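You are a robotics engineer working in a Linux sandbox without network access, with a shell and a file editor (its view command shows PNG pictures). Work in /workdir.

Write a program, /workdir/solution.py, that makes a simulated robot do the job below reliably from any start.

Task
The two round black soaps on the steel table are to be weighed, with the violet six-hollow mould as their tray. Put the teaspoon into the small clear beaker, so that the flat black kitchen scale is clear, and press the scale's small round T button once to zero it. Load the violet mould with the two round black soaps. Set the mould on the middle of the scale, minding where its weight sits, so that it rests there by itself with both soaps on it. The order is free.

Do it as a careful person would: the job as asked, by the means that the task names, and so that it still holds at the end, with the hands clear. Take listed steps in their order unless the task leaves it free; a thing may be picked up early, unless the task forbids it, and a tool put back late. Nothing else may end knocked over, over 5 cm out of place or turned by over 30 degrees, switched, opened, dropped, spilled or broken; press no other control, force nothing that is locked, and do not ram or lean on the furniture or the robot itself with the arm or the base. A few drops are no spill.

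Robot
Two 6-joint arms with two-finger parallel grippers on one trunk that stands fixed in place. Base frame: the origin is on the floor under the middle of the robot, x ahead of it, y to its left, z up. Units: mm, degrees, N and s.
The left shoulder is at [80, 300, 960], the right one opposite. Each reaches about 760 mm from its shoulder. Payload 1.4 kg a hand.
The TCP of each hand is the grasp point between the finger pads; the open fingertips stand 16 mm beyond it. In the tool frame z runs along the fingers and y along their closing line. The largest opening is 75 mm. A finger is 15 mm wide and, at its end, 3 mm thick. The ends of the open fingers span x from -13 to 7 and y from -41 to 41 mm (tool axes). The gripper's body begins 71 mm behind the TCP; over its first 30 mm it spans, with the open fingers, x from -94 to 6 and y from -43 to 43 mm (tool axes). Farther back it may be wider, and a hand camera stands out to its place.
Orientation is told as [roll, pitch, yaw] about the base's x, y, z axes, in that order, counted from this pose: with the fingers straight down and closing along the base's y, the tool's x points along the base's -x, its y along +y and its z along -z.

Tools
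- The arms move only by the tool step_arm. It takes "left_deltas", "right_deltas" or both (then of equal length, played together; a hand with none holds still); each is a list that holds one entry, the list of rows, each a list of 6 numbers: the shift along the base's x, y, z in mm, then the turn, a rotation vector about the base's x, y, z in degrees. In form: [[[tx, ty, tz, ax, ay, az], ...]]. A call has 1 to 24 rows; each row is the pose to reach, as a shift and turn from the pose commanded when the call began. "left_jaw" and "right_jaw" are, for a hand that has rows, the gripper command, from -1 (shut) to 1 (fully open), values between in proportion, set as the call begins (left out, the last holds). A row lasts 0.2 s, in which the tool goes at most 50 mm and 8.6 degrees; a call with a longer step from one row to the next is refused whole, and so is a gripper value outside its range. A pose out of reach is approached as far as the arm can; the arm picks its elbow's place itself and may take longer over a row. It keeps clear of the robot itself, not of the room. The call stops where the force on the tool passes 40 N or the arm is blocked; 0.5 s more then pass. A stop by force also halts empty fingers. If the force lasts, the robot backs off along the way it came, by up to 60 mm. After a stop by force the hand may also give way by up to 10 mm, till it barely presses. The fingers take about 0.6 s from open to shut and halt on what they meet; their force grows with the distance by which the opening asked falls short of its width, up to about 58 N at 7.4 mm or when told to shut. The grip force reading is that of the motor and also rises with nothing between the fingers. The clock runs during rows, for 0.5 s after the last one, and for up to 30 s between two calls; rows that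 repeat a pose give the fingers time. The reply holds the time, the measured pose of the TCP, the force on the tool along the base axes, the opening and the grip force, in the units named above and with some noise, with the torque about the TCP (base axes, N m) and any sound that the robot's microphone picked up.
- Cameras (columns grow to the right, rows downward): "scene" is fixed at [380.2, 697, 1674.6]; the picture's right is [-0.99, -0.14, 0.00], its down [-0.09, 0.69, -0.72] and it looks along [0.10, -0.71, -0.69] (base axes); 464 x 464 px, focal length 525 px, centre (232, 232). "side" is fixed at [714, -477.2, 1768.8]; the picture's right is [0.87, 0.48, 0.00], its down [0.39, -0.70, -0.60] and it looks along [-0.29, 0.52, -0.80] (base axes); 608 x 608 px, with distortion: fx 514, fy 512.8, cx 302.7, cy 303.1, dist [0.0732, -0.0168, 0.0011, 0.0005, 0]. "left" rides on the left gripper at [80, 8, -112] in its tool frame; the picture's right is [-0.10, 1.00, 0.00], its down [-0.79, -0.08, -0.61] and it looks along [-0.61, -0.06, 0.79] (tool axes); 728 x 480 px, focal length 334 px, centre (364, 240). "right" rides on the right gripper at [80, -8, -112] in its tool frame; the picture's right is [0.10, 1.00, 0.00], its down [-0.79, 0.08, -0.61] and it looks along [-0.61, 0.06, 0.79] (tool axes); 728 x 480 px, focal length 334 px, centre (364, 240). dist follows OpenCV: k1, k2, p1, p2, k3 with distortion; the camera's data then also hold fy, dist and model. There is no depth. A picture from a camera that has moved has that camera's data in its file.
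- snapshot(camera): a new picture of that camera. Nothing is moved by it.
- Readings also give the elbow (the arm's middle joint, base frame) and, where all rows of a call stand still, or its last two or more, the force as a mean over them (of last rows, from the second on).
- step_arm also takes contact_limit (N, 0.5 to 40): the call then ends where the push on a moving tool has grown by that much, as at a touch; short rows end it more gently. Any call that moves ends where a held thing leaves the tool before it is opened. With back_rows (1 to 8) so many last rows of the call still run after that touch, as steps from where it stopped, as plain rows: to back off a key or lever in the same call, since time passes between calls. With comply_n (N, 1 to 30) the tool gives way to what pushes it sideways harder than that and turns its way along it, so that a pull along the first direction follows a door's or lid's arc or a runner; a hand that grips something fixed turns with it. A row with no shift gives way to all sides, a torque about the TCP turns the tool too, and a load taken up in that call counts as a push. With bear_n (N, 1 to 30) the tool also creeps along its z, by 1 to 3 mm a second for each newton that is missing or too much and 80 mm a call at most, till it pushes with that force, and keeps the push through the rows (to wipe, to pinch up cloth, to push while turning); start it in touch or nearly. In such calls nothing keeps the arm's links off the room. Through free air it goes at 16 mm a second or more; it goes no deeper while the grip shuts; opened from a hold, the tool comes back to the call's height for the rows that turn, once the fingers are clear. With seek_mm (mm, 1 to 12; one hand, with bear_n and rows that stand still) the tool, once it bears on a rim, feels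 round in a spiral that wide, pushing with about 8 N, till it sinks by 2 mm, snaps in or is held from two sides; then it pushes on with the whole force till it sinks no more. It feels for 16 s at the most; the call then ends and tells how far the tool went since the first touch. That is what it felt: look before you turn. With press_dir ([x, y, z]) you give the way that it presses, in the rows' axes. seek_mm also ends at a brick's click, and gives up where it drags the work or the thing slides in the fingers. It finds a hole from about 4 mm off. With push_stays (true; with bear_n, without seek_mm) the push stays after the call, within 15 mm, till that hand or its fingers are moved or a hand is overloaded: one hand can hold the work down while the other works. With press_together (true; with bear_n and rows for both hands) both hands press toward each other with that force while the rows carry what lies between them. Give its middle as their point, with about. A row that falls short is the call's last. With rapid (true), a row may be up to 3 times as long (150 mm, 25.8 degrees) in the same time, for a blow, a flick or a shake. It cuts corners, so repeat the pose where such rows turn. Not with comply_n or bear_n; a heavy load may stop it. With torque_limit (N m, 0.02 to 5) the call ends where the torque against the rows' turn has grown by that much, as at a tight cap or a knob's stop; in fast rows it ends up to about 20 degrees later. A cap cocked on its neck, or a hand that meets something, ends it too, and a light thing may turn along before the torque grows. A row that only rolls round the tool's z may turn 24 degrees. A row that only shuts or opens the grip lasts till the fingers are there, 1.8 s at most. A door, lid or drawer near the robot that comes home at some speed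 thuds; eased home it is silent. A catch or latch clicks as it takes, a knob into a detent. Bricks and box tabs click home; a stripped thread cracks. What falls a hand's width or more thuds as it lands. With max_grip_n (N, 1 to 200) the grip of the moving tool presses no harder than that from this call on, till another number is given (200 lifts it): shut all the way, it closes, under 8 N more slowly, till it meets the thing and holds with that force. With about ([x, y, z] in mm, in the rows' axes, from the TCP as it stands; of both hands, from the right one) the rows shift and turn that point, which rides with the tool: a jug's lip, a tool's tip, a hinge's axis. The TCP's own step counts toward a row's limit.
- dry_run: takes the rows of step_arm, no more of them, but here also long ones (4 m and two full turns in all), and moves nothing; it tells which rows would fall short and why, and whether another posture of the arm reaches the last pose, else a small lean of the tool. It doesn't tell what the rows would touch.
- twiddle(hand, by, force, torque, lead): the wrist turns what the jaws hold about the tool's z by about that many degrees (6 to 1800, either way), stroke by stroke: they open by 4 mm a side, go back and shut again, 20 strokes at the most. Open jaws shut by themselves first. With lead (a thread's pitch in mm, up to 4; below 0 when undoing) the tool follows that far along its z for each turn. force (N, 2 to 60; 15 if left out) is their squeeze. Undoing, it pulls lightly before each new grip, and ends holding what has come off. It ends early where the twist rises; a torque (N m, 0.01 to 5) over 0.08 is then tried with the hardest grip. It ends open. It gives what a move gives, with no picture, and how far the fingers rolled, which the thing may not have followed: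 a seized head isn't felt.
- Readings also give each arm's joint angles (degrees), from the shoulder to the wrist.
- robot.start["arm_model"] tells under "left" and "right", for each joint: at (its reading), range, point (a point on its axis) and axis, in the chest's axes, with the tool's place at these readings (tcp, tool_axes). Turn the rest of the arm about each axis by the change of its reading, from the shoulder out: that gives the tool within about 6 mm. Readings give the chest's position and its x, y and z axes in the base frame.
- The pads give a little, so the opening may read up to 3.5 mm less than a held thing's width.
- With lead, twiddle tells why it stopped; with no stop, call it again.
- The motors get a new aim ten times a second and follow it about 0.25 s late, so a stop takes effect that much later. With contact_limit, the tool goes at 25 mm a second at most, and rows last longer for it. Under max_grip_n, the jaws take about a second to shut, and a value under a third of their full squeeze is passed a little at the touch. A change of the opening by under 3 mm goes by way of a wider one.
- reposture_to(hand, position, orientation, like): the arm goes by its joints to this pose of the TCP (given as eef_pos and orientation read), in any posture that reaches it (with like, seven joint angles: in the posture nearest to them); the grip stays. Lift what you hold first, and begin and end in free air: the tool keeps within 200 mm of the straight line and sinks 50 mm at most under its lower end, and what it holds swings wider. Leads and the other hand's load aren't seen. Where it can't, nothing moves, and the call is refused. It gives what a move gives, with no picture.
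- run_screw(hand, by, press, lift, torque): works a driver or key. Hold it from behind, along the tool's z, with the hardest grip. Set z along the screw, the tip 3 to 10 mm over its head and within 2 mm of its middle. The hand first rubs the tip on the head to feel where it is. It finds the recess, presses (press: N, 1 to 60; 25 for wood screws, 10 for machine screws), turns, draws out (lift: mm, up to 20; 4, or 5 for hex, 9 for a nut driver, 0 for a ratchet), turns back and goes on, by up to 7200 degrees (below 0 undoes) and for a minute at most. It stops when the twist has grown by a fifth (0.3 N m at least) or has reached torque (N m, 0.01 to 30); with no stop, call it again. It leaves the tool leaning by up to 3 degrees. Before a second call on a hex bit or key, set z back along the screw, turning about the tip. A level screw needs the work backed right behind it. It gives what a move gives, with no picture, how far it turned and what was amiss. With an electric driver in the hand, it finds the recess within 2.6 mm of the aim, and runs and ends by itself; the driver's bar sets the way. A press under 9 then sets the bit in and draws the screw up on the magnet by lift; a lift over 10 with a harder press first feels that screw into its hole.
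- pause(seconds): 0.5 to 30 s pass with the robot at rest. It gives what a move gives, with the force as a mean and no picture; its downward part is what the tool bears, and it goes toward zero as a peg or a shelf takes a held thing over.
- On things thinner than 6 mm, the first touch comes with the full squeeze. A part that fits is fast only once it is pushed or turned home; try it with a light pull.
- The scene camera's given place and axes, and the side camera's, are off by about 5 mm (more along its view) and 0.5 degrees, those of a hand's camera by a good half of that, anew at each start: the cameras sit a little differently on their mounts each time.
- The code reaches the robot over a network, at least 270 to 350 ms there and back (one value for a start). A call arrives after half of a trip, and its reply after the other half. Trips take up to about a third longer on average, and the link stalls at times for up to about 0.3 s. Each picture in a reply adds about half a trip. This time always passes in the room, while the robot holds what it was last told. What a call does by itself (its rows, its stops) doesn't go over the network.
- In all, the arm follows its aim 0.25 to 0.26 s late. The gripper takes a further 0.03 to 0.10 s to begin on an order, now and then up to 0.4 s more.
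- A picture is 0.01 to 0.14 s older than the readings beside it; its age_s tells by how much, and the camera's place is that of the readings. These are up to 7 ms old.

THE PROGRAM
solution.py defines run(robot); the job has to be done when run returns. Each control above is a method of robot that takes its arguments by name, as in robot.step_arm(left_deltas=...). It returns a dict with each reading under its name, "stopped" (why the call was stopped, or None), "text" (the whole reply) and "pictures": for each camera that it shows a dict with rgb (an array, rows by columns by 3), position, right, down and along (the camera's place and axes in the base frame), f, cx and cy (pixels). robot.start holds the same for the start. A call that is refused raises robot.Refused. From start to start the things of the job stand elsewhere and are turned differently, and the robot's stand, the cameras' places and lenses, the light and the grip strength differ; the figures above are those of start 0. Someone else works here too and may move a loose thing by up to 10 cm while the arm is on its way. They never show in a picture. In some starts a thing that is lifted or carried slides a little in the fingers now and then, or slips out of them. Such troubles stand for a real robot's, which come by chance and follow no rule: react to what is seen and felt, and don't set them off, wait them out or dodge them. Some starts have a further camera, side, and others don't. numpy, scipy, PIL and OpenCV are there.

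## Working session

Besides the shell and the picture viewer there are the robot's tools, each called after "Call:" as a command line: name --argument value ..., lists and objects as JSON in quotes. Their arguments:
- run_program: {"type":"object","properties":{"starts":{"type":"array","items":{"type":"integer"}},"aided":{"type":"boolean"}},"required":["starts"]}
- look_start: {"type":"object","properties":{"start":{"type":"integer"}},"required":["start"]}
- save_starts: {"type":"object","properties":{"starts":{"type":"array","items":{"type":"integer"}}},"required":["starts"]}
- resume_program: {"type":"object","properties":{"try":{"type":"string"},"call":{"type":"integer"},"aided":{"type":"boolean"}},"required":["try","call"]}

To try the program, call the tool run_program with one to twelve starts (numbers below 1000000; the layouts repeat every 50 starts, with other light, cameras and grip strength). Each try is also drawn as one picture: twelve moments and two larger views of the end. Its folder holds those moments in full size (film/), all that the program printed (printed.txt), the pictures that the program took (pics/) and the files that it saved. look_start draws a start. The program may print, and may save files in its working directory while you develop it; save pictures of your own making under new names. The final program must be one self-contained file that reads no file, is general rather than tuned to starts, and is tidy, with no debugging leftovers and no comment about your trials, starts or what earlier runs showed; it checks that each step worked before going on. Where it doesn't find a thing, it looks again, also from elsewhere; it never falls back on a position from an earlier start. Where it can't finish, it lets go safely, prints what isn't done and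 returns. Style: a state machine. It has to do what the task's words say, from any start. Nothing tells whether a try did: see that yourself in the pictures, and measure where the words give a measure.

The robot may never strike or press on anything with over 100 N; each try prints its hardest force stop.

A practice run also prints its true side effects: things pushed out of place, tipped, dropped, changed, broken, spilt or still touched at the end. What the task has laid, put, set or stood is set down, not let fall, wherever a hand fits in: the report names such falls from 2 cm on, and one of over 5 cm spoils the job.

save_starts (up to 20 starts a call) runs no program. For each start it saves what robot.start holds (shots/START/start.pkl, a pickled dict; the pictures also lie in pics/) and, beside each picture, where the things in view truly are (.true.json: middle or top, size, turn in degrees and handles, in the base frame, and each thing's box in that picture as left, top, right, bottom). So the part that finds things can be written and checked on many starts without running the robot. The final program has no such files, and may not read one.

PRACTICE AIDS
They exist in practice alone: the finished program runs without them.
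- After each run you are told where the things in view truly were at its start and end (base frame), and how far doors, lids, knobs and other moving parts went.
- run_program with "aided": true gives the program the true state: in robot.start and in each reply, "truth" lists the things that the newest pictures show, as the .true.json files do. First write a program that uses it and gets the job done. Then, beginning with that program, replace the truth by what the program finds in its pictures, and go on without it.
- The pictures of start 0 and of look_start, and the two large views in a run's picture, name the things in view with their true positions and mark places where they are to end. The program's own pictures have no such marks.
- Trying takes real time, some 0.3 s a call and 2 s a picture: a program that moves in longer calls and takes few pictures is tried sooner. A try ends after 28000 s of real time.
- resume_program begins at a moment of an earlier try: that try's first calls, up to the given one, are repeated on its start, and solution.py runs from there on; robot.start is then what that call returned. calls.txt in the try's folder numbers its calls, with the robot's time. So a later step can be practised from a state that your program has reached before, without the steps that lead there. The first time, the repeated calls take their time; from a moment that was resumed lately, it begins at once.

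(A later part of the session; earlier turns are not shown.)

Call:
run_program --starts '[54,55,58,70,72,85,89,98]' --aided true

```text
start 54: the program ran to its end; ended at 180 s after 94 calls; force stops 0; side effects: none; picture: runs/026_start54/film.png
truly, at the start (base frame, mm): teaspoon middle [612.0, 74.0, 925.0], turned 12.0 degrees; lab beaker middle [515.0, 307.0, 947.0], turned -51.0 degrees; kitchen scale tare button middle [484.0, 45.0, 919.0], slid to -0.0 (shut 0.0, open 2.0); round charcoal soap middle [480.0, -330.0, 912.0], turned -90.0 degrees; left violet soap mould middle [520.0, -130.0, 915.0], turned 0.0 degrees; round charcoal soap middle [600.0, -330.0, 912.0], turned -90.0 degrees; kitchen scale pan top [588.0, 100.0, 918.0], turned -90.0 degrees; kitchen scale middle [570.0, 100.0, 909.0], turned -90.0 degrees
truly, at the end (base frame, mm): teaspoon middle [509.0, 383.0, 907.0], turned 7.0 degrees; lab beaker middle [515.0, 307.0, 947.0], turned -51.0 degrees; kitchen scale tare button middle [484.0, 45.0, 919.0], slid to -0.0 (shut 0.0, open 2.0); round charcoal soap middle [480.0, -330.0, 912.0], turned -90.0 degrees; left violet soap mould middle [520.0, -130.0, 915.0], turned 0.0 degrees; round charcoal soap middle [600.0, -330.0, 912.0], turned -90.0 degrees; kitchen scale pan top [588.0, 100.0, 918.0], turned -90.0 degrees; kitchen scale middle [570.0, 100.0, 909.0], turned -90.0 degrees
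truly, parts that move: kitchen scale tare button slides from 0 (shut) to 2 (open) mm: -0 at the start, -0 to -0 on the way, -0 at the end; induction plate heat dial turns from 210 (shut) to 0 (open) degrees: 210 at the start, 210 to 210 on the way, 210 at the end

start 55: the program ran to its end; ended at 171 s after 94 calls; force stops 0; side effects: none; picture: runs/026_start55/film.png
truly, at the start (base frame, mm): teaspoon middle [553.0, 180.0, 925.0], turned -28.0 degrees; lab beaker middle [473.0, 423.0, 947.0], turned -124.0 degrees; kitchen scale tare button middle [484.0, 95.0, 919.0], slid to -0.0 (shut 0.0, open 2.0); round charcoal soap middle [480.0, -280.0, 912.0], turned -90.0 degrees; left violet soap mould middle [520.0, -80.0, 915.0], turned 0.0 degrees; round charcoal soap middle [600.0, -280.0, 912.0], turned -90.0 degrees; kitchen scale pan top [588.0, 150.0, 918.0], turned -90.0 degrees; kitchen scale middle [570.0, 150.0, 909.0], turned -90.0 degrees
truly, at the end (base frame, mm): teaspoon middle [474.0, 292.0, 907.0], turned -37.0 degrees; lab beaker middle [473.0, 423.0, 947.0], turned -124.0 degrees; kitchen scale tare button middle [484.0, 95.0, 919.0], slid to -0.0 (shut 0.0, open 2.0); round charcoal soap middle [480.0, -280.0, 912.0], turned -90.0 degrees; left violet soap mould middle [520.0, -80.0, 915.0], turned 0.0 degrees; round charcoal soap middle [600.0, -280.0, 912.0], turned -90.0 degrees; kitchen scale pan top [588.0, 150.0, 918.0], turned -90.0 degrees; kitchen scale middle [570.0, 150.0, 909.0], turned -90.0 degrees
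truly, parts that move: kitchen scale tare button slides from 0 (shut) to 2 (open) mm: -0 at the start, -0 to -0 on the way, -0 at the end

start 58: the program crashed; ended at 43 s after 28 calls; force stops 0; side effects: none; picture: runs/026_start58/film.png
truly, at the start (base frame, mm): teaspoon middle [598.0, 2.0, 925.0], turned -9.0 degrees; lab beaker middle [575.0, 334.0, 947.0], turned -14.0 degrees; kitchen scale tare button middle [484.0, -5.0, 919.0], slid to -0.0 (shut 0.0, open 2.0); round charcoal soap middle [480.0, -380.0, 912.0], turned -90.0 degrees; left violet soap mould middle [520.0, -180.0, 915.0], turned 0.0 degrees; round charcoal soap middle [600.0, -380.0, 912.0], turned -90.0 degrees; kitchen scale pan top [588.0, 50.0, 918.0], turned -90.0 degrees; kitchen scale middle [570.0, 50.0, 909.0], turned -90.0 degrees
truly, at the end (base frame, mm): teaspoon middle [598.0, 2.0, 925.0], turned -9.0 degrees; lab beaker middle [575.0, 334.0, 947.0], turned -14.0 degrees; kitchen scale tare button middle [484.0, -5.0, 919.0], slid to -0.0 (shut 0.0, open 2.0); round charcoal soap middle [480.0, -380.0, 912.0], turned -90.0 degrees; left violet soap mould middle [520.0, -180.0, 915.0], turned 0.0 degrees; round charcoal soap middle [600.0, -380.0, 912.0], turned -90.0 degrees; kitchen scale pan top [588.0, 50.0, 918.0], turned -90.0 degrees; kitchen scale middle [570.0, 50.0, 909.0], turned -90.0 degrees
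truly, parts that move: kitchen scale tare button slides from 0 (shut) to 2 (open) mm: -0 at the start, -0 to -0 on the way, -0 at the end; blender's run key slides from 0 (shut) to 2 (open) mm: -0 at the start, -0 to -0 on the way, -0 at the end
Traceback (most recent call last):
  File "solution.py", line 1660, in run
    arm,grip,opening,hold,spot=plan_spoon(w,[])
                               ~~~~~~~~~~^^^^^^
  File "solution.py", line 1650, in plan_spoon
    _log('   PLAN along,flip,pitch,lean',[int(x[k]) for x in c],'skew',round(twist_between(r[3],r[1])[5]),'relay' if r[4] is not None else ''); return r
                                              ~^^^
IndexError: index 372 is out of bounds for axis 0 with size 272

start 70: the program crashed; ended at 44 s after 28 calls; force stops 0; side effects: none; picture: runs/026_start70/film.png
truly, at the start (base frame, mm): teaspoon middle [573.0, 127.0, 925.0], turned -15.0 degrees; lab beaker middle [578.0, 315.0, 947.0], turned -8.0 degrees; kitchen scale tare button middle [484.0, 45.0, 919.0], slid to -0.0 (shut 0.0, open 2.0); round charcoal soap middle [480.0, -330.0, 912.0], turned -90.0 degrees; left violet soap mould middle [520.0, -130.0, 915.0], turned 0.0 degrees; round charcoal soap middle [600.0, -330.0, 912.0], turned -90.0 degrees; kitchen scale pan top [588.0, 100.0, 918.0], turned -90.0 degrees; kitchen scale middle [570.0, 100.0, 909.0], turned -90.0 degrees
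truly, at the end (base frame, mm): teaspoon middle [573.0, 127.0, 925.0], turned -15.0 degrees; lab beaker middle [578.0, 315.0, 947.0], turned -8.0 degrees; kitchen scale tare button middle [484.0, 45.0, 919.0], slid to -0.0 (shut 0.0, open 2.0); round charcoal soap middle [480.0, -330.0, 912.0], turned -90.0 degrees; left violet soap mould middle [520.0, -130.0, 915.0], turned 0.0 degrees; round charcoal soap middle [600.0, -330.0, 912.0], turned -90.0 degrees; kitchen scale pan top [588.0, 100.0, 918.0], turned -90.0 degrees; kitchen scale middle [570.0, 100.0, 909.0], turned -90.0 degrees
truly, parts that move: kitchen scale tare button slides from 0 (shut) to 2 (open) mm: -0 at the start, -0 to -0 on the way, -0 at the end
Traceback (most recent call last):
  File "solution.py", line 1660, in run
    arm,grip,opening,hold,spot=plan_spoon(w,[])
                               ~~~~~~~~~~^^^^^^
  File "solution.py", line 1650, in plan_spoon
    _log('   PLAN along,flip,pitch,lean',[int(x[k]) for x in c],'skew',round(twist_between(r[3],r[1])[5]),'relay' if r[4] is not None else ''); return r
                                              ~^^^
IndexError: index 367 is out of bounds for axis 0 with size 272

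start 72: the program crashed; ended at 45 s after 28 calls; force stops 0; side effects: none; picture: runs/026_start72/film.png
truly, at the start (base frame, mm): teaspoon middle [514.0, 190.0, 925.0], turned -22.0 degrees; lab beaker middle [536.0, 343.0, 947.0], turned 94.0 degrees; kitchen scale tare button middle [484.0, 95.0, 919.0], slid to -0.0 (shut 0.0, open 2.0); round charcoal soap middle [480.0, -280.0, 912.0], turned -90.0 degrees; left violet soap mould middle [520.0, -80.0, 915.0], turned 0.0 degrees; round charcoal soap middle [600.0, -280.0, 912.0], turned -90.0 degrees; kitchen scale pan top [588.0, 150.0, 918.0], turned -90.0 degrees; kitchen scale middle [570.0, 150.0, 909.0], turned -90.0 degrees
truly, at the end (base frame, mm): teaspoon middle [514.0, 190.0, 925.0], turned -22.0 degrees; lab beaker middle [536.0, 343.0, 947.0], turned 94.0 degrees; kitchen scale tare button middle [484.0, 95.0, 919.0], slid to -0.0 (shut 0.0, open 2.0); round charcoal soap middle [480.0, -280.0, 912.0], turned -90.0 degrees; left violet soap mould middle [520.0, -80.0, 915.0], turned 0.0 degrees; round charcoal soap middle [600.0, -280.0, 912.0], turned -90.0 degrees; kitchen scale pan top [588.0, 150.0, 918.0], turned -90.0 degrees; kitchen scale middle [570.0, 150.0, 909.0], turned -90.0 degrees
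truly, parts that move: kitchen scale tare button slides from 0 (shut) to 2 (open) mm: -0 at the start, -0 to -0 on the way, -0 at the end
Traceback (most recent call last):
  File "solution.py", line 1660, in run
    arm,grip,opening,hold,spot=plan_spoon(w,[])
                               ~~~~~~~~~~^^^^^^
  File "solution.py", line 1650, in plan_spoon
    _log('   PLAN along,flip,pitch,lean',[int(x[k]) for x in c],'skew',round(twist_between(r[3],r[1])[5]),'relay' if r[4] is not None else ''); return r
                                              ~^^^
IndexError: index 367 is out of bounds for axis 0 with size 272

start 85: the program ran to its end; ended at 178 s after 95 calls; force stops 0; side effects: none; picture: runs/026_start85/film.png
truly, at the start (base frame, mm): teaspoon middle [528.0, 124.0, 925.0], turned 0.0 degrees; lab beaker middle [428.0, 364.0, 947.0], turned 16.0 degrees; kitchen scale tare button middle [434.0, 95.0, 919.0], slid to -0.0 (shut 0.0, open 2.0); round charcoal soap middle [430.0, -280.0, 912.0], turned -90.0 degrees; left violet soap mould middle [470.0, -80.0, 915.0], turned 0.0 degrees; round charcoal soap middle [550.0, -280.0, 912.0], turned -90.0 degrees; kitchen scale pan top [538.0, 150.0, 918.0], turned -90.0 degrees; kitchen scale middle [520.0, 150.0, 909.0], turned -90.0 degrees
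truly, at the end (base frame, mm): teaspoon middle [608.0, 311.0, 907.0], turned 28.0 degrees; lab beaker middle [428.0, 364.0, 947.0], turned 16.0 degrees; kitchen scale tare button middle [434.0, 95.0, 919.0], slid to -0.0 (shut 0.0, open 2.0); round charcoal soap middle [430.0, -280.0, 912.0], turned -90.0 degrees; left violet soap mould middle [470.0, -80.0, 915.0], turned 0.0 degrees; round charcoal soap middle [550.0, -280.0, 912.0], turned -90.0 degrees; kitchen scale pan top [538.0, 150.0, 918.0], turned -90.0 degrees; kitchen scale middle [520.0, 150.0, 909.0], turned -90.0 degrees
truly, parts that move: kitchen scale tare button slides from 0 (shut) to 2 (open) mm: -0 at the start, -0 to -0 on the way, -0 at the end; induction plate heat dial turns from 210 (shut) to 0 (open) degrees: 210 at the start, 210 to 210 on the way, 210 at the end

start 89: the program crashed; ended at 47 s after 28 calls; force stops 0; side effects: none; picture: runs/026_start89/film.png
truly, at the start (base frame, mm): teaspoon middle [608.0, 86.0, 925.0], turned -21.0 degrees; lab beaker middle [521.0, 355.0, 947.0], turned -33.0 degrees; kitchen scale tare button middle [484.0, 45.0, 919.0], slid to -0.0 (shut 0.0, open 2.0); round charcoal soap middle [480.0, -330.0, 912.0], turned -90.0 degrees; left violet soap mould middle [520.0, -130.0, 915.0], turned 0.0 degrees; round charcoal soap middle [600.0, -330.0, 912.0], turned -90.0 degrees; kitchen scale pan top [588.0, 100.0, 918.0], turned -90.0 degrees; kitchen scale middle [570.0, 100.0, 909.0], turned -90.0 degrees
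truly, at the end (base frame, mm): teaspoon middle [608.0, 86.0, 925.0], turned -21.0 degrees; lab beaker middle [521.0, 355.0, 947.0], turned -33.0 degrees; kitchen scale tare button middle [484.0, 45.0, 919.0], slid to -0.0 (shut 0.0, open 2.0); round charcoal soap middle [480.0, -330.0, 912.0], turned -90.0 degrees; left violet soap mould middle [520.0, -130.0, 915.0], turned 0.0 degrees; round charcoal soap middle [600.0, -330.0, 912.0], turned -90.0 degrees; kitchen scale pan top [588.0, 100.0, 918.0], turned -90.0 degrees; kitchen scale middle [570.0, 100.0, 909.0], turned -90.0 degrees
truly, parts that move: kitchen scale tare button slides from 0 (shut) to 2 (open) mm: -0 at the start, -0 to -0 on the way, -0 at the end; blender's run key slides from 0 (shut) to 2 (open) mm: -0 at the start, -0 to -0 on the way, -0 at the end
Traceback (most recent call last):
  File "solution.py", line 1660, in run
    arm,grip,opening,hold,spot=plan_spoon(w,[])
                               ~~~~~~~~~~^^^^^^
  File "solution.py", line 1650, in plan_spoon
    _log('   PLAN along,flip,pitch,lean',[int(x[k]) for x in c],'skew',round(twist_between(r[3],r[1])[5]),'relay' if r[4] is not None else ''); return r
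                                              ~^^^
IndexError: index 367 is out of bounds for axis 0 with size 272

start 98: the program ran to its end; ended at 191 s after 98 calls; force stops 0; side effects: none; picture: runs/026_start98/film.png
truly, at the start (base frame, mm): teaspoon middle [521.0, 97.0, 925.0], turned 12.0 degrees; lab beaker middle [459.0, 334.0, 947.0], turned -6.0 degrees; kitchen scale tare button middle [434.0, 45.0, 919.0], slid to -0.0 (shut 0.0, open 2.0); round charcoal soap middle [430.0, -330.0, 912.0], turned -90.0 degrees; left violet soap mould middle [470.0, -130.0, 915.0], turned 0.0 degrees; round charcoal soap middle [550.0, -330.0, 912.0], turned -90.0 degrees; kitchen scale pan top [538.0, 100.0, 918.0], turned -90.0 degrees; kitchen scale middle [520.0, 100.0, 909.0], turned -90.0 degrees; splash goggles middle [716.0, 491.0, 919.0], turned -87.0 degrees
truly, at the end (base frame, mm): teaspoon middle [508.0, 276.0, 908.0], turned 70.0 degrees; lab beaker middle [459.0, 334.0, 947.0], turned -6.0 degrees; kitchen scale tare button middle [434.0, 45.0, 919.0], slid to -0.0 (shut 0.0, open 2.0); round charcoal soap middle [430.0, -330.0, 912.0], turned -90.0 degrees; left violet soap mould middle [470.0, -130.0, 915.0], turned 0.0 degrees; round charcoal soap middle [550.0, -330.0, 912.0], turned -90.0 degrees; kitchen scale pan top [538.0, 100.0, 918.0], turned -90.0 degrees; kitchen scale middle [520.0, 100.0, 909.0], turned -90.0 degrees; splash goggles middle [716.0, 491.0, 919.0], turned -87.0 degrees
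truly, parts that move: kitchen scale tare button slides from 0 (shut) to 2 (open) mm: -0 at the start, -0 to -0 on the way, -0 at the end; induction plate heat dial turns from 210 (shut) to 0 (open) degrees: 210 at the start, 210 to 210 on the way, 210 at the end
```

```bash
cd /workdir; for d in runs/026*; do echo $d $(grep -E "REF|DROP|truth|jaw 0| x " $d/log.txt | sed -E 's/^ *[0-9.]+ c[0-9]+ +//; s/\.0//g; s/l jaw 0 ->/w/; s/truth//' | tr '\n' ' ') side=$(grep -c "pic .* side" $d/log.txt); done
```

```text
runs/026_start54 REF 14 w 6.7 x the left arm was stopped: stopped in row 11 (left hand): the held thing left the tool; the commanded pose is now the measured one DROP 18 [603, 227, 907] 11 0 w 6.4 DROP 22 [657, 377, 907] -1 5 w 6.6 DROP 26 [499, 385, 907] -11 5 w 7.2 DROP 30 [509, 383, 907] 7 18 side=8
runs/026_start55 REF 14 w 6.6 DROP 18 [492, 294, 907] 35 18 w 6.5 DROP 22 [520, 297, 907] 28 18 w 6.5 DROP 26 [474, 321, 907] -46 0 w 6.2 DROP 30 [474, 292, 907] -37 18 side=8
runs/026_start58 REF 14 side=4
runs/026_start70 REF 14 side=4
runs/026_start72 REF 14 side=4
runs/026_start85 REF 14 w 7 DROP 18 [578, 279, 907] 35 0 w 6.8 DROP 22 [586, 370, 907] 55 13 w 6.4 DROP 26 [600, 350, 907] -31 13 w 6.9 DROP 30 [608, 311, 907] 28 5 side=8
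runs/026_start89 REF 14 side=4
runs/026_start98 REF 14 w 6.4 DROP 18 [613, 364, 908] -35 176 w 6.9 DROP 22 [569, 235, 908] 19 176 w 6.8 DROP 26 [651, 390, 908] -13 176 w 7.5 DROP 30 [508, 276, 908] 70 176 side=8
```

```bash
cd /workdir; ls; ls dev src runs 2>/dev/null | head -100; wc -l src/*.py dev/debug.py
```

```text
dev
log.txt
pics
runs
shots
solution.py
src
start0
dev:
_p.py
cache.py
calib.pkl
cam.py
debug.py
e1.py
e2.py
e3.py
e4.py
e5.py
e6.py
ed.py
exp_btn.py
exp_drop.py
exp_grip.py
exp_head.py
f1.py
f2.py
f3.py
f4.py
f5.py
fit0.py
kin.py
lg.sh
lib.py
lib0.py
m.png
m2.png
mk.sh
mont.py
p
show.py
sm.py
summ.py
t.py
t2.py
t3.py
t4.py
zoom.py

runs:
004_start0
005_start0
006_start0
006_start26
006_start33
006_start9
007_start0
008_start0
009_start0
010_start0
011_start12
012_start1
012_start11
012_start14
012_start18
012_start21
012_start23
012_start26
012_start29
012_start35
012_start4
012_start44
012_start8
013_start0
014_start0
015_start0
016_start4
016_start9
017_start4
018_start4
018_start9
019_start4
019_start9
020_start0
020_start1
020_start10
020_start11
020_start12
020_start13
020_start2
020_start3
020_start5
020_start6
020_start7
020_start8
021_start1
021_start12
021_start23
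021_start26
021_start30
021_start32
021_start33
021_start41
022_start10
022_start17
022_start2
022_start23
022_start26
  347 src/a_core.py
  288 src/b_view.py
  110 src/c_room.py
   84 src/d_things.py
  174 src/e_world.py
  198 src/f_plans.py
  386 src/g_job.py
   67 dev/debug.py
 1654 total
```

```bash
cd /workdir; cat src/a_core.py src/b_view.py
```

```text
"""Weigh two soaps in their mould: clear the scale, zero it, load the mould and set it on the pan.

Units are mm, degrees and N. Poses are 4 x 4 matrices in the base frame.
"""
from collections import Counter, namedtuple
from functools import lru_cache
from itertools import product

import cv2
import numpy as np
from scipy.ndimage import map_coordinates
from scipy.optimize import linprog

HANDS = ("left", "right")
X, Y, Z = np.eye(3)
NO_LOAD = (0.0, np.zeros(3))


class Setback(Exception):
    """A step did not work out. Names the things whose places are in doubt since."""

    def __init__(self, why, *doubted):
        super().__init__(why)
        self.doubted = doubted


# ---------------------------------------------------------------- geometry

def unit(v):
    return v / (np.linalg.norm(v, axis=-1, keepdims=True) + 1e-12)


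def wrap(angle, period=360.0):
    return (angle + period / 2) % period - period / 2


def heading(v):
    return np.degrees(np.arctan2(v[..., 1], v[..., 0]))


def spin(axis, angle):
    """Rotations about the base axis 0, 1 or 2; the angle may be an array."""
    a = np.radians(np.asarray(angle, float))
    i, j = (axis + 1) % 3, (axis + 2) % 3
    R = np.zeros(a.shape + (3, 3))
    R[..., axis, axis] = 1
    R[..., i, i] = R[..., j, j] = np.cos(a)
    R[..., j, i] = np.sin(a)
    R[..., i, j] = -np.sin(a)
    return R


def turn(vector):
    return cv2.Rodrigues(np.radians(np.asarray(vector, float)))[0]


def turn_vector(R):
    w = np.array([R[2, 1] - R[1, 2], R[0, 2] - R[2, 0], R[1, 0] - R[0, 1]]) / 2
    return unit(w) * np.degrees(np.arctan2(np.linalg.norm(w), (np.trace(R) - 1) / 2))


def pose(p=(0, 0, 0), R=np.eye(3)):
    p, R = np.asarray(p, float), np.asarray(R, float)
    T = np.zeros(np.broadcast_shapes(p.shape[:-1], R.shape[:-2]) + (4, 4))
    T[..., :3, :3], T[..., :3, 3], T[..., 3, 3] = R, p, 1
    return T


def inverse(T):
    return np.linalg.inv(T)


def apply(T, points):
    return np.asarray(points, float) @ np.swapaxes(T[..., :3, :3], -1, -2) + (
        T[..., None, :3, 3] if np.ndim(points) > 1 else T[..., :3, 3])


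def shifted(T, shift):
    return pose(T[..., :3, 3] + shift, T[..., :3, :3])


def nudged(T, twist):
    """T shifted and turned (about its own origin) along the base axes."""
    return pose(T[..., :3, 3] + twist[:3], turn(twist[3:]) @ T[..., :3, :3])


def twist_between(A, B):
    return np.r_[B[:3, 3] - A[:3, 3], turn_vector(B[:3, :3] @ A[:3, :3].T)]


def length(twist):
    """How long a move is, in mm of shift or in as much turn as takes the same time."""
    return max(np.linalg.norm(twist[:3]), 5.5 * np.linalg.norm(twist[3:]))


def pinch(point, R, inner):
    """The pose with the turn R that brings one of its own points to the given point."""
    return pose(point - (R @ np.asarray(inner, float)[..., None])[..., 0], R)


def hand_turn(azimuth, tilt, roll=0.0):
    """Fingers leaning by tilt from straight down toward azimuth, rolled about their length."""
    return spin(2, azimuth) @ spin(1, 180 - np.asarray(tilt, float)) @ spin(2, roll)


# ---------------------------------------------------------------- the arm's kinematics

class Chain:
    """Closed-form kinematics: base yaw, three pitch joints, side swing and roll."""

    def __init__(self, start, hand):
        model = start["arm_model"][hand]
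        used = [i for i, axis in enumerate(model["axis"]) if np.any(axis)]
        points = np.array(model["point"])[used] + start["chest position"]
        axes = unit(np.array(model["axis"])[used])
        tool = pose(np.add(model["tcp"], start["chest position"]), np.array(model["tool_axes"]).T)
        wrist = points[5] + axes[5] * ((points[4] - points[5]) @ axes[5])
        self.base = np.r_[points[0, :2], points[1, 2]]
        self.offset = np.linalg.norm(points[1, :2] - points[0, :2])
        self.links = np.linalg.norm(np.diff([points[1], points[2], points[3], wrist], axis=0), axis=1)
        self.wrist = apply(inverse(tool), wrist) * [1, 0, 1]
        q = self.joints(tool)
        self.limits = np.array(model["range"])[used] + (q - np.array(model["at"])[used])[:, None]
        spans = np.diff(self.limits[4:]) / 2
        self.limits[0], self.limits[2, 0], self.limits[4:] = (-120, 120), 10, np.hstack([-spans, spans])

    def skeleton(self, q):
        """Shoulder, elbow, wrist pitch joint and wrist centre."""
        pitch = np.radians(np.cumsum(q[..., 1:4], axis=-1))
        zero = np.zeros(q.shape[:-1] + (1,))
        out = self.offset + np.concatenate([zero, np.cumsum(self.links * np.sin(pitch), -1)], -1)
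        up = np.concatenate([zero, np.cumsum(self.links * np.cos(pitch), -1)], -1)
        yaw = np.radians(q[..., :1])
        return self.base + np.stack([out * np.cos(yaw), out * np.sin(yaw), up], -1)

    def tool(self, q):
        R = spin(2, q[..., 0]) @ spin(1, q[..., 1:4].sum(-1)) @ spin(0, q[..., 4]) @ spin(2, q[..., 5])
        return pose(self.skeleton(q)[..., 3, :] - R @ self.wrist, R)

    def joints(self, T):
        w = apply(T, self.wrist) - self.base
        yaw = heading(w)
        M = spin(2, -yaw) @ T[..., :3, :3]
        pitch = np.arctan2(M[..., 0, 2], M[..., 2, 2])
        pitch = np.where(pitch < -1, pitch + 2 * np.pi, pitch)
        a, b, c = self.links
        out = np.hypot(w[..., 0], w[..., 1]) - self.offset - c * np.sin(pitch)
        up = w[..., 2] - c * np.cos(pitch)
        bend = (out ** 2 + up ** 2 - a * a - b * b) / (2 * a * b)
        elbow = np.arccos(np.clip(bend, -1, 1))
        shoulder = np.arctan2(out, up) - np.arctan2(b * np.sin(elbow), a + b * np.cos(elbow))
        side = -np.arcsin(np.clip(M[..., 1, 2], -1, 1))
        roll = np.arctan2(M[..., 1, 0], M[..., 1, 1])
        elbow_or_gap = np.where(bend > 1, 1 - bend, elbow)
        return np.stack([yaw, *np.degrees([shoulder, elbow_or_gap, pitch - shoulder - elbow, side, roll])], -1)

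    def within(self, q, margin):
        return np.clip(q, self.limits[:, 0] + margin, self.limits[:, 1] - margin)

    def margin(self, q):
        """Degrees left to the nearest joint limit; a nearly straight elbow counts as near."""
        room = np.minimum(q - self.limits[:, 0], self.limits[:, 1] - q)
        return (room * [1, 1, 0.4, 1, 1, 1]).min(-1)


# ---------------------------------------------------------------- what is believed about the world

class Belief:
    """A Kalman filter over the errors of arms and cameras and the poses of the things."""

    def __init__(self):
        self.x, self.P, self.part = np.zeros(0), np.zeros((0, 0)), {}

    def set(self, name, mean, sigma):
        if name not in self.part:
            self.part[name] = np.arange(len(self.x), len(self.x) + len(sigma))
            self.x = np.pad(self.x, (0, len(sigma)))
            self.P = np.pad(self.P, (0, len(sigma)))
        i = self.part[name]
        self.x[i] = mean
        self.P[i, :] = self.P[:, i] = 0
        self.P[i, i] = np.square(sigma)

    def get(self, name, x=None):
        return (self.x if x is None else x)[self.part[name]]

    def fade(self, name, keep, sigma):
        i = self.part[name]
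        self.x[i] *= keep
        self.P[i, :] *= keep
        self.P[:, i] *= keep
        self.P[i, i] += (1 - keep ** 2) * np.square(sigma)

    def loosen(self, name, sigma):
        i = self.part[name][:len(sigma)]
        self.P[i, i] += np.square(sigma)

    def slope(self, function, names):
        """Jacobian of a pose-valued function of the state, as twists."""
        H, T = np.zeros((6, len(self.x))), function(self.x)
        for i in np.concatenate([self.part[name] for name in names]):
            x = self.x.copy()
            x[i] += 0.01
            H[:, i] = twist_between(T, function(x)) / 0.01
        return H

    def update(self, H, spread, twist, information):
        gain = self.P @ H.T @ inverse(spread)
        self.x = self.x + gain @ twist
        self.P = self.P - gain @ (spread - inverse(information + inverse(spread))) @ gain.T
        self.P = (self.P + self.P.T) / 2


class Arm:
    """One arm: where its hand truly is, and moves that make up for the friction of its joints."""

    FRICTION = np.array([0.18, 0.55, 0.42, 0.36, 0.28, 0.26])
    STIFFNESS = np.array([80.0, 80, 80, 10, 10, 10])
    PLAY = [0.6, 0.6, 0.6, 0.1, 0.1, 0.12]
    SAG = [0.7, 0.7, 1.6, 1.0]

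    def __init__(self, robot, belief, hand):
        self.robot, self.belief, self.hand = robot, belief, hand
        self.chain = Chain(robot.start, hand)
        self.read(robot.start)
        self.aim, self.lag = self.q, np.zeros(6)
        self.load, self.held, self.parked = NO_LOAD, None, False
        self.mount, self.reply, self.clicks = None, None, 0
        belief.set(hand + " joints", 0, [1.0, 1.0, 1.0, 2.0, 2.2, 2.8])
        belief.set(hand + " base", 0, [4, 4, 3, 0.3, 0.3, 0.1])
        belief.set(hand + " sag", self.SAG, [0.6, 1.0, 1.0, 1.0])
        belief.set(hand + " tool", 0, [1.5, 1.5, 1.5])
        belief.set(hand + " play", 0, self.PLAY)
        belief.set(hand + " mount", 0, [3, 3, 3, 0.25, 0.25, 0.25])
        self.errors = [hand + part for part in (" joints", " base", " sag", " tool", " play")]

    def read(self, reply):
        roll, pitch, yaw = reply[self.hand + "_orientation"]
        self.reading = pose(reply[self.hand + "_eef_pos"],
                            spin(2, yaw) @ spin(1, pitch) @ spin(0, roll) @ spin(1, 180))
        self.q = self.chain.joints(self.reading)
        self.width = reply[self.hand + "_gripper_width"]
        self.force = np.array(reply[self.hand + "_force"])

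    def true_pose(self, q=None, x=None):
        q = self.q if q is None else q
        joints, base, sag, tool, play = (self.belief.get(name, x) for name in self.errors)
        arms = apply(self.chain.tool(q), [-43, 0, -110])[..., None, :] - self.chain.skeleton(q)
        plane = spin(2, q[..., 0])
        swing_axis = (plane @ spin(1, q[..., 1:4].sum(-1)))[..., 0]
        bend = np.zeros(q.shape)
        bend[..., 1:4] = (arms[..., :3, :] * plane[..., None, :, 0]).sum(-1) / [1000, 1000, 200] * sag[:3]
        bend[..., 4] = (np.cross(arms[..., 3, :], -Z) * swing_axis).sum(-1) / 200 * sag[3]
        T = shifted(self.chain.tool(q + joints + bend), -self.chain.base)
        return nudged(pose(self.chain.base + base[:3], turn(base[3:])) @ T @ pose(tool), play)

    def joints_for(self, target, rounds=3):
        """The joint readings at which the hand truly is at the target."""
        q = self.chain.joints(target)
        for _ in range(rounds):
            q = self.chain.joints(target @ inverse(self.true_pose(q)) @ self.chain.tool(q))
        return q

    def margin(self, targets):
        return self.chain.margin(self.joints_for(targets, 1))

    def raised(self, T, height):
        """The pose T higher up, and drawn in toward the shoulder as far as the joints ask for."""
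        inward = unit((self.chain.base - T[:3, 3]) * [1, 1, 0])
        poses = shifted(T, height * Z + np.arange(0, 2 * height, 3)[:, None] * inward)
        return poses[np.minimum(self.margin(poses), 4).argmax()]

    def step(self, rows, **options):
        if "jaw" in options:
            options[self.hand + "_jaw"] = float(np.clip(options.pop("jaw") / 37.5 - 1, -1, 1))
        before, self.parked = self.reading, False
        self.reply = self.robot.step_arm(**{self.hand + "_deltas": [np.round(rows, 3).tolist()]}, **options)
        self.read(self.reply)
        self.clicks += "click" in self.reply["text"]
        way = twist_between(before, self.reading)
        keep = np.exp(-(np.linalg.norm(way[:3]) + 4 * np.linalg.norm(way[3:])) / 150)
        self.belief.fade(self.hand + " play", keep, self.PLAY)
        return self.reply["stopped"]

    def droop(self, q):
        """How far the load in the hand bends each joint."""
        weight, centre = self.load
        steps = np.vstack([np.zeros(6), np.eye(6) * 0.01])
        heights = apply(self.chain.tool(q + steps), centre)[:, 2]
        return weight * np.degrees(np.degrees((heights[1:] - heights[0]) / 10)) / self.STIFFNESS

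    def rows_to(self, aims):
        """The aims, with more between them where a step is too long for one row."""
        rows = [self.aim]
        for aim in aims:
            way = twist_between(*self.chain.tool(np.array([rows[-1], aim])))
            rows += list(np.linspace(rows[-1], aim, int(length(way) / 44) + 2)[1:])
        return rows[1:]

    def follow(self, path, touching=False, **options):
        """Play joint readings, one a row. Tells why the arm was stopped, if it was.

        Each joint is sent ahead by its friction and its droop. What still remains
        in free air is made up for from then on."""
        last, lag, aims = self.q, self.lag, []
        for q in path:
            share = np.clip((q - last) / 0.08, -1, 1)
            lag, last = lag + share ** 2 * (np.sign(share) * self.FRICTION - lag), q
            aims.append(self.chain.within(q + lag + self.droop(q), 1.0))
        aims = self.rows_to(aims)
        for first in range(0, len(aims), 23):
            part, begin = aims[first:first + 23], self.chain.tool(self.aim)
            stopped = self.step([twist_between(begin, self.chain.tool(aim)) for aim in part + part[-1:]], **options)
            if stopped:
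                self.aim, self.lag = self.q, np.zeros(6)
                return stopped
            self.aim = part[-1]
        lag = self.aim - self.droop(self.q) - self.q
        self.lag = np.clip(lag, -self.FRICTION, self.FRICTION)
        if not touching:
            self.aim = self.aim - 0.8 * (lag - self.lag)
        return None

    def line_to(self, target, speed):
        """Joint readings along the straight way to a true pose, at so many mm a row."""
        begin, end = self.reading, self.chain.tool(self.joints_for(target))
        way = twist_between(begin, end)
        count = int(length(way) / speed) + 1
        return self.chain.joints(np.array([nudged(begin, way * k / count) for k in range(1, count + 1)]))

    def go(self, path, **options):
        stopped = self.follow(path, **options)
        if stopped:
            raise Setback(f"the {self.hand} arm was stopped: {stopped}")

    def move(self, target, speed, **options):
        self.go(self.line_to(target, speed), **options)

    def settle(self, target, speed=20.0, within=1.2):
        for _ in range(4):
            self.move(target, speed)
            miss = twist_between(self.true_pose(), target)
            if np.linalg.norm(miss[:3]) < within and np.linalg.norm(miss[3:]) < 1.2:
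                break

    def set_jaw(self, width, **options):
        self.step([np.zeros(6)] * 5, jaw=width, **options)


# ---------------------------------------------------------------- pictures

FINGER_OUTER = np.array([[7.1, 19.6, -44.5], [7.1, 13.3, -29.5], [7.1, 6.9, -14.5], [7.1, 5.0, -4.5],
                         [7.1, 3.3, 5.5], [7.1, 2.0, 12.5]])
FINGER_INNER = np.array([[-32.0, 0, -21.5], [-24.4, 0, -9.5], [-18.1, 0, 0.5], [-11.0, 0, 8.5], [-6.5, 0, 13.5]])
FINGER_REST = np.array([[7.1, 0, 16], [-6, 0, 16], [7.1, 0, -60], [7.1, 27, -58], [-60, 0, -40]])
< truncated lines 356-371 >
...e, step=4.0, **options):
        """Along a polyline; without a normal, the feature falls to the right of a level line."""
        corners = np.asarray(corners, float)
        along = np.r_[0, np.cumsum(np.linalg.norm(np.diff(corners, axis=0), axis=1))]
        count = max(int(along[-1] / step), 2)
        at = (np.arange(count) + 0.5) * along[-1] / count
        place = lambda s: np.stack([np.interp(s, along, corners[:, k]) for k in range(3)], 1)
        tangents = unit(place(at + step / 4) - place(at - step / 4))
        normals = np.cross(tangents, Z) if normal is None else np.tile(normal, (count, 1))
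        return cls(place(at), tangents, normals, feature, **options)

    def only(self, chosen):
        return Edges(self.points[chosen], self.tangents[chosen], self.normals[chosen],
                     self.feature, self.ridge, self.weight, self.slack)


def ring(centre, radius, first=0.0, last=360.0):
    a = np.radians(np.linspace(first, last, 97))
    return np.asarray(centre, float) + radius * np.stack([np.cos(a), np.sin(a), 0 * a], 1)


def rounded_box(centre, half_x, half_y, radius):
    corners = [ring(np.add(centre, [sx * (half_x - radius), sy * (half_y - radius), 0]), radius, 90 * k, 90 * k + 90)
               for k, (sx, sy) in enumerate(((1, 1), (-1, 1), (-1, -1), (1, -1)))]
    return np.vstack(corners + [corners[0][:1]])


class View:
    """A picture with its camera, whose true pose is a function of the belief."""

    def __init__(self, name, picture, belief, arm=None):
        self.name, self.belief, self.arm = name, belief, arm
        self.rgb = np.asarray(picture["rgb"])[..., :3].astype(np.float32)
        left, _, right = np.linalg.svd(np.array([picture[k] for k in ("right", "down", "along")], float).T)
        self.given = pose(picture["position"], left @ right)
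        self.focal = np.array([picture["f"], picture.get("fy", picture["f"])], float)
        self.centre = np.array([picture["cx"], picture["cy"]], float) - 0.5
        self.distortion = picture.get("dist")
        self.features = {}
        self.free = np.ones(self.rgb.shape[:2], np.uint8)
        if arm is None:
            self.errors = [name]
            if name not in belief.part:
                belief.set(name, 0, [5, 5, 10, 0.5, 0.5, 0.5])
        else:
            if arm.mount is None:
                arm.mount = inverse(arm.reading) @ self.given
            self.q = arm.chain.joints(self.given @ inverse(arm.mount))
            self.width = arm.width
            self.errors = arm.errors + [name + " mount"]

    def on_hand(self, x=None):
        return nudged(self.arm.mount, self.belief.get(self.name + " mount", x))

    def camera(self, x=None):
        if self.arm is None:
            return self.given @ nudged(np.eye(4), self.belief.get(self.name, x))
        return self.arm.true_pose(self.q, x) @ self.on_hand(x)

    def project(self, points, camera=None):
        camera = self.camera() if camera is None else camera
        d = (points - camera[:3, 3]) @ camera[:3, :3]
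        uv = np.where(d[..., 2:] > 5, d[..., :2] / np.maximum(d[..., 2:], 5), 9.0)
        if self.distortion is not None:
            k1, k2, p1, p2, k3 = self.distortion
            u, v = uv[..., 0], uv[..., 1]
            r = np.minimum(u * u + v * v, 1.5)
            gain = 1 + r * (k1 + r * (k2 + r * k3))
            uv = np.stack([u * gain + 2 * p1 * u * v + p2 * (r + 2 * u * u),
                           v * gain + 2 * p2 * u * v + p1 * (r + 2 * v * v)], -1)
        return uv * self.focal + self.centre

    def hide(self, pixels, border=5):
        hull = cv2.convexHull(np.clip(pixels, -3000, 3000).astype(np.int32))
        cv2.fillConvexPoly(self.free, hull, 0)
        cv2.polylines(self.free, [hull], True, 0, 2 * border)

    def hide_balls(self, balls):
        camera = self.camera()
        depths = (balls[:, :3] - camera[:3, 3]) @ camera[:3, 2]
        for (u, v), depth, radius in zip(self.project(balls[:, :3], camera), depths, balls[:, 3]):
            if depth > 60:
                cv2.circle(self.free, (int(u), int(v)), int((radius + 6) * self.focal[0] / depth), 0, -1)

    def hide_fingers(self):
        for side in (-1, 1):
            points = finger_points(np.vstack([FINGER_OUTER, FINGER_INNER, FINGER_REST]), self.width, side)
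            self.hide(self.project(points, self.on_hand()))
        rail = np.array([[x, y, -45] for x in (-92, -120) for y in (-80, 80)] + [[7, -75, -60], [7, 75, -60]])
        self.free[int(self.project(rail, self.on_hand())[:, 1].min()):] = 0

    def sees(self, pixels):
        return self.sample(self.free, pixels, 0) > 0.99

    @staticmethod
    def sample(image, pixels, outside=np.nan):
        return map_coordinates(image, [pixels[..., 1], pixels[..., 0]], np.float32, 1, cval=outside)

    def feature(self, name):
        """A number for each pixel, scaled so that a clear edge steps by about 1. 'dark' is 'light' negated."""
        if name not in self.features:
            r, g, b = cv2.split(cv2.GaussianBlur(self.rgb, (0, 0), 0.8))
            self.features[name] = {
                "violet": lambda: (np.minimum(r, b) - 0.7 * g) / 40,
                "light": lambda: np.log((r + g + b) / 3 + 25),
                "dark": lambda: -np.log((r + g + b) / 3 + 25),
                "black": lambda: -np.log(np.minimum((r + g + b) / 3 + 4 * np.maximum(np.minimum(r, b) - g - 6, 0), 170) + 25),
                "orange": lambda: (r - b - 0.25 * r - 12) / 25,
                "green": lambda: np.maximum(g - (r + b) / 2, -12) / 16,
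            }[name]()
        return self.features[name]

    def across(self, edges, camera):
        """Where the edge points show, and the edges' normals there."""
        at = self.project(edges.points, camera)
        tangent = unit(self.project(edges.points + 0.3 * edges.tangents, camera) - at)
        normal = tangent[:, ::-1] * [1, -1]
        outward = self.project(edges.points + 0.3 * edges.normals, camera) - at
        return at, normal * np.where((outward * normal).sum(1) < 0, -1, 1)[:, None]

    def measure(self, edges, camera, reach):
        """For each edge point: its slope over the camera's twist, the offset to the picture's edge, its strength."""
        at, normal = self.across(edges, camera)
        s = np.arange(-reach - 3, reach + 3.01, 0.5)
        pixels = at[:, None] + s[:, None] * normal[:, None]
        profile = np.where(self.sees(pixels), self.sample(self.feature(edges.feature), pixels), np.nan)
        if edges.ridge:
            response = profile[:, 6:-6] - np.maximum(profile[:, :-12], profile[:, 12:])
        else:
            response = profile[:, 4:-8] - profile[:, 8:-4]
        s = s[6:-6]
        visible = np.isfinite(response[:, len(s) // 2])
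        response = np.nan_to_num(response)
        k = np.clip((np.sqrt(np.maximum(response, 0)) * np.exp(-0.4 * (s / reach) ** 2)).argmax(1), 1, len(s) - 2)
        a, b, c = (response[np.arange(len(k)), k + j] for j in (-1, 0, 1))
        offset = s[k] + 0.5 * np.clip(0.5 * (a - c) / np.minimum(a - 2 * b + c, -1e-6), -1, 1)
        ray = edges.points - camera[:3, 3]
        d = ray @ camera[:3, :3]
        depth = np.maximum(d[:, 2:], 5)
        pull = normal * self.focal / depth
        pull = np.c_[pull, -(pull * d[:, :2] / depth).sum(1)] @ camera[:3, :3].T
        return (-np.c_[pull, np.radians(np.cross(ray, pull))], offset, np.where(visible, b, np.nan),
                edges.slack * self.focal[0] / depth[:, 0])

    def shift_to_match(self, outline, camera, reach=72):
        """Coarse search for a camera that is off by some degrees. Gives the twist to try first."""
        best, fields = (-np.inf, None), {}
        for name in {edges.feature for edges in outline}:
            smooth = cv2.GaussianBlur(self.feature(name), (0, 0), 3)
            slopes = np.stack([cv2.Sobel(smooth, cv2.CV_32F, 1, 0), cv2.Sobel(smooth, cv2.CV_32F, 0, 1)]) / 8
            slopes *= self.free / (np.hypot(*slopes) + 0.04)
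            fields[name] = np.pad(slopes, ((0, 0), (reach, reach), (reach, reach)))
        for roll in (-6, -3, 0, 3, 6):
            for ahead in (-12, 0, 12):
                twist = np.r_[camera[:3, 2] * ahead, camera[:3, 2] * roll]
                score, spots = np.zeros((reach + 1, reach + 1), np.float32), []
                for edges in outline:
                    at, normal = self.across(edges, nudged(camera, twist))
                    inside = ((at > 0) & (at < np.array(self.free.shape[::-1]) - 1)).all(1)
                    spots.append(at[inside])
                    for (u, v), n in zip(at[inside].astype(int), normal[inside] * edges.weight):
                        patch = fields[edges.feature][:, v:v + 2 * reach + 1:2, u:u + 2 * reach + 1:2]
                        score -= n[0] * patch[0] + n[1] * patch[1]
                if score.max() > best[0] and score.max() > 0:
                    shift = 2.0 * np.array(np.unravel_index(score.argmax(), score.shape))[::-1] - reach
                    was = np.vstack(spots).mean(0)
                    rays = unit(np.c_[(np.array([was + shift, was]) - self.centre) / self.focal, [1, 1]])
                    best = score.max(), twist + np.r_[0, 0, 0, camera[:3, :3] @ np.degrees(np.cross(*rays))]
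        return best[1]

    def scores(self, kind, centre, reach):
        """How well a thing matches at each yaw on a level grid of places round the centre."""
        outline_for, yaws, cell, mark = kind.outline, kind.yaws, kind.cell, kind.mark
        camera = self.camera()
        eye = camera[:3, 3] - centre
        pad = int(max(np.abs(e.points[:, :2]).max() for e in outline_for(eye)) * 1.5 / cell) + 2
        nx, ny = 2 * (np.asarray(reach) / cell).astype(int) + 1
        grid = np.stack(np.meshgrid(np.arange(nx + 2 * pad) - pad - nx // 2, np.arange(ny + 2 * pad) - pad - ny // 2,
                                    [0], indexing="ij"), -1)[:, :, 0] * cell + centre
        blur = max(0.35 * cell * self.focal[0] / np.linalg.norm(eye), 0.3)

        @lru_cache(None)
        def flat(feature, level):
            pixels = self.project(grid + level * Z, camera)
            return (self.sample(cv2.GaussianBlur(self.feature(feature), (0, 0), blur), pixels, 0),
                    cv2.erode(self.sees(pixels).astype(np.uint8), np.ones((5, 5))))

        @lru_cache(None)
        def response(feature, ridge, level, direction):
            image, seen = flat(feature, level)
            across, along = np.tensordot(spin(2, -direction)[:2, :2], np.mgrid[-5:6, -5:6], 1)

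            def strip(offset):
                kernel = np.exp(-0.5 * ((across - offset) / 0.6) ** 2 - 0.5 * (along / 1.8) ** 2)
                return cv2.filter2D(image, -1, kernel / kernel.sum())

            if ridge:
                rise = np.maximum(strip(0) - np.maximum(strip(-3), strip(3)), -0.01)
            else:
                rise = (strip(-1.3) - strip(1.3)) / 5
            return seen * rise / (np.abs(rise) + 0.03)

        total = np.zeros((len(yaws), nx, ny), np.float32)
        for score, R in zip(total, spin(2, yaws)):
            outline = outline_for(eye @ R)
            for edges in outline:
                points, directions = edges.points @ R.T, np.round(heading(edges.normals @ R.T) / 20) % 18 * 20
                cells = np.round(points[:, :2] / cell).astype(int) + pad
                for (i, j), level, direction in zip(cells, 3 * np.round(points[:, 2] / 3), directions):
                    score += edges.weight * response(edges.feature, edges.ridge, level, direction)[i:i + nx, j:j + ny]
            score /= sum(e.weight * len(e.points) for e in outline)
        if mark:
            feature, height, radius = mark
            disc = cv2.getStructuringElement(cv2.MORPH_ELLIPSE, (2 * int(radius / cell) + 1,) * 2)
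            total *= 0.5 + 0.5 * np.clip(cv2.dilate(np.multiply(*flat(feature, height)), disc), 0, 1)[pad:-pad, pad:-pad]
        return grid[pad:-pad, pad:-pad], total

    def fit(self, outline, relative, names, coarse=False, reach=None, needed=0.6, fewest=25):
        """Match an outline to the picture and, if enough of it is there, let the belief learn from it.

        relative(x) is the camera's pose in the outline's frame. Gives the share of edge points found."""
        camera = relative(self.belief.x)
        H = self.belief.slope(relative, names)
        spread = H @ self.belief.P @ H.T + np.diag(np.square([0.25, 0.25, 0.25, 0.04, 0.04, 0.04]))
        twist = self.shift_to_match(outline, camera) if coarse else np.zeros(6)
        if twist is None:
            return 0.0
        reach = reach or (16 if self.arm else 7)
        for width in np.geomspace(reach, 3 if self.arm else 2, 8).round():
            parts = [self.measure(edges, nudged(camera, twist), width) for edges in outline]
            J, offset, strength, slack = (np.concatenate(column) for column in zip(*parts))
            seen = np.isfinite(strength)
            trust = np.clip(np.nan_to_num(strength) / 0.1 - 0.4, 0, 1)
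            trust *= np.concatenate([np.full(len(e.points), e.weight) for e in outline])
            weights = trust
            for _ in range(5):
                weights = weights / (max(width / 2, 1.2) ** 2 + (2 * slack) ** 2)
                information, pull = (J.T * weights) @ J, (J.T * weights) @ offset
                change = np.linalg.solve(information + inverse(spread), pull - inverse(spread) @ twist)
                miss = offset - J @ change
                weights = trust / (1 + (miss / np.hypot(max(width / 3, 0.8), slack)) ** 2) ** 2
            twist = twist_between(camera, nudged(nudged(camera, twist), change))
        found = (np.abs(miss) < np.hypot(1.3, slack)) & (np.nan_to_num(strength) > 0.07)
        share = found.sum() / max(seen.sum(), 1) if found.sum() >= fewest else 0.0
        self.surprise = float(twist @ inverse(spread) @ twist)
        self.last = (outline, nudged(camera, twist), found, seen, miss)
        if share >= needed and self.surprise < 60:
            self.belief.update(H, spread, twist, information)
            return share
        return 0.0

    def fit_fingers(self):
        outline = [Edges.chain(finger_points(points, self.width, side), np.array([0, side * way, 0]), "dark", 2.0)
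                   for side in (-1, 1) for points, way in ((FINGER_OUTER, 1), (FINGER_INNER, -1))]
        return self.fit(outline, self.on_hand, [self.name + " mount"], reach=25)

    def fit_thing(self, name, outline, **options):
        return self.fit(outline, lambda x: inverse(place_of(self.belief, name, x)) @ self.camera(x),
                        self.errors + [name, "table"], **options)


def place_of(belief, name, x=None):
    """A thing's frame: its origin is under its middle, on what it stands on."""
    px, py, yaw, height, rise_x, rise_y = belief.get(name, x)
    return pose([px, py, belief.get("table", x)[0] + height], spin(1, -rise_x) @ spin(0, rise_y) @ spin(2, yaw))
```

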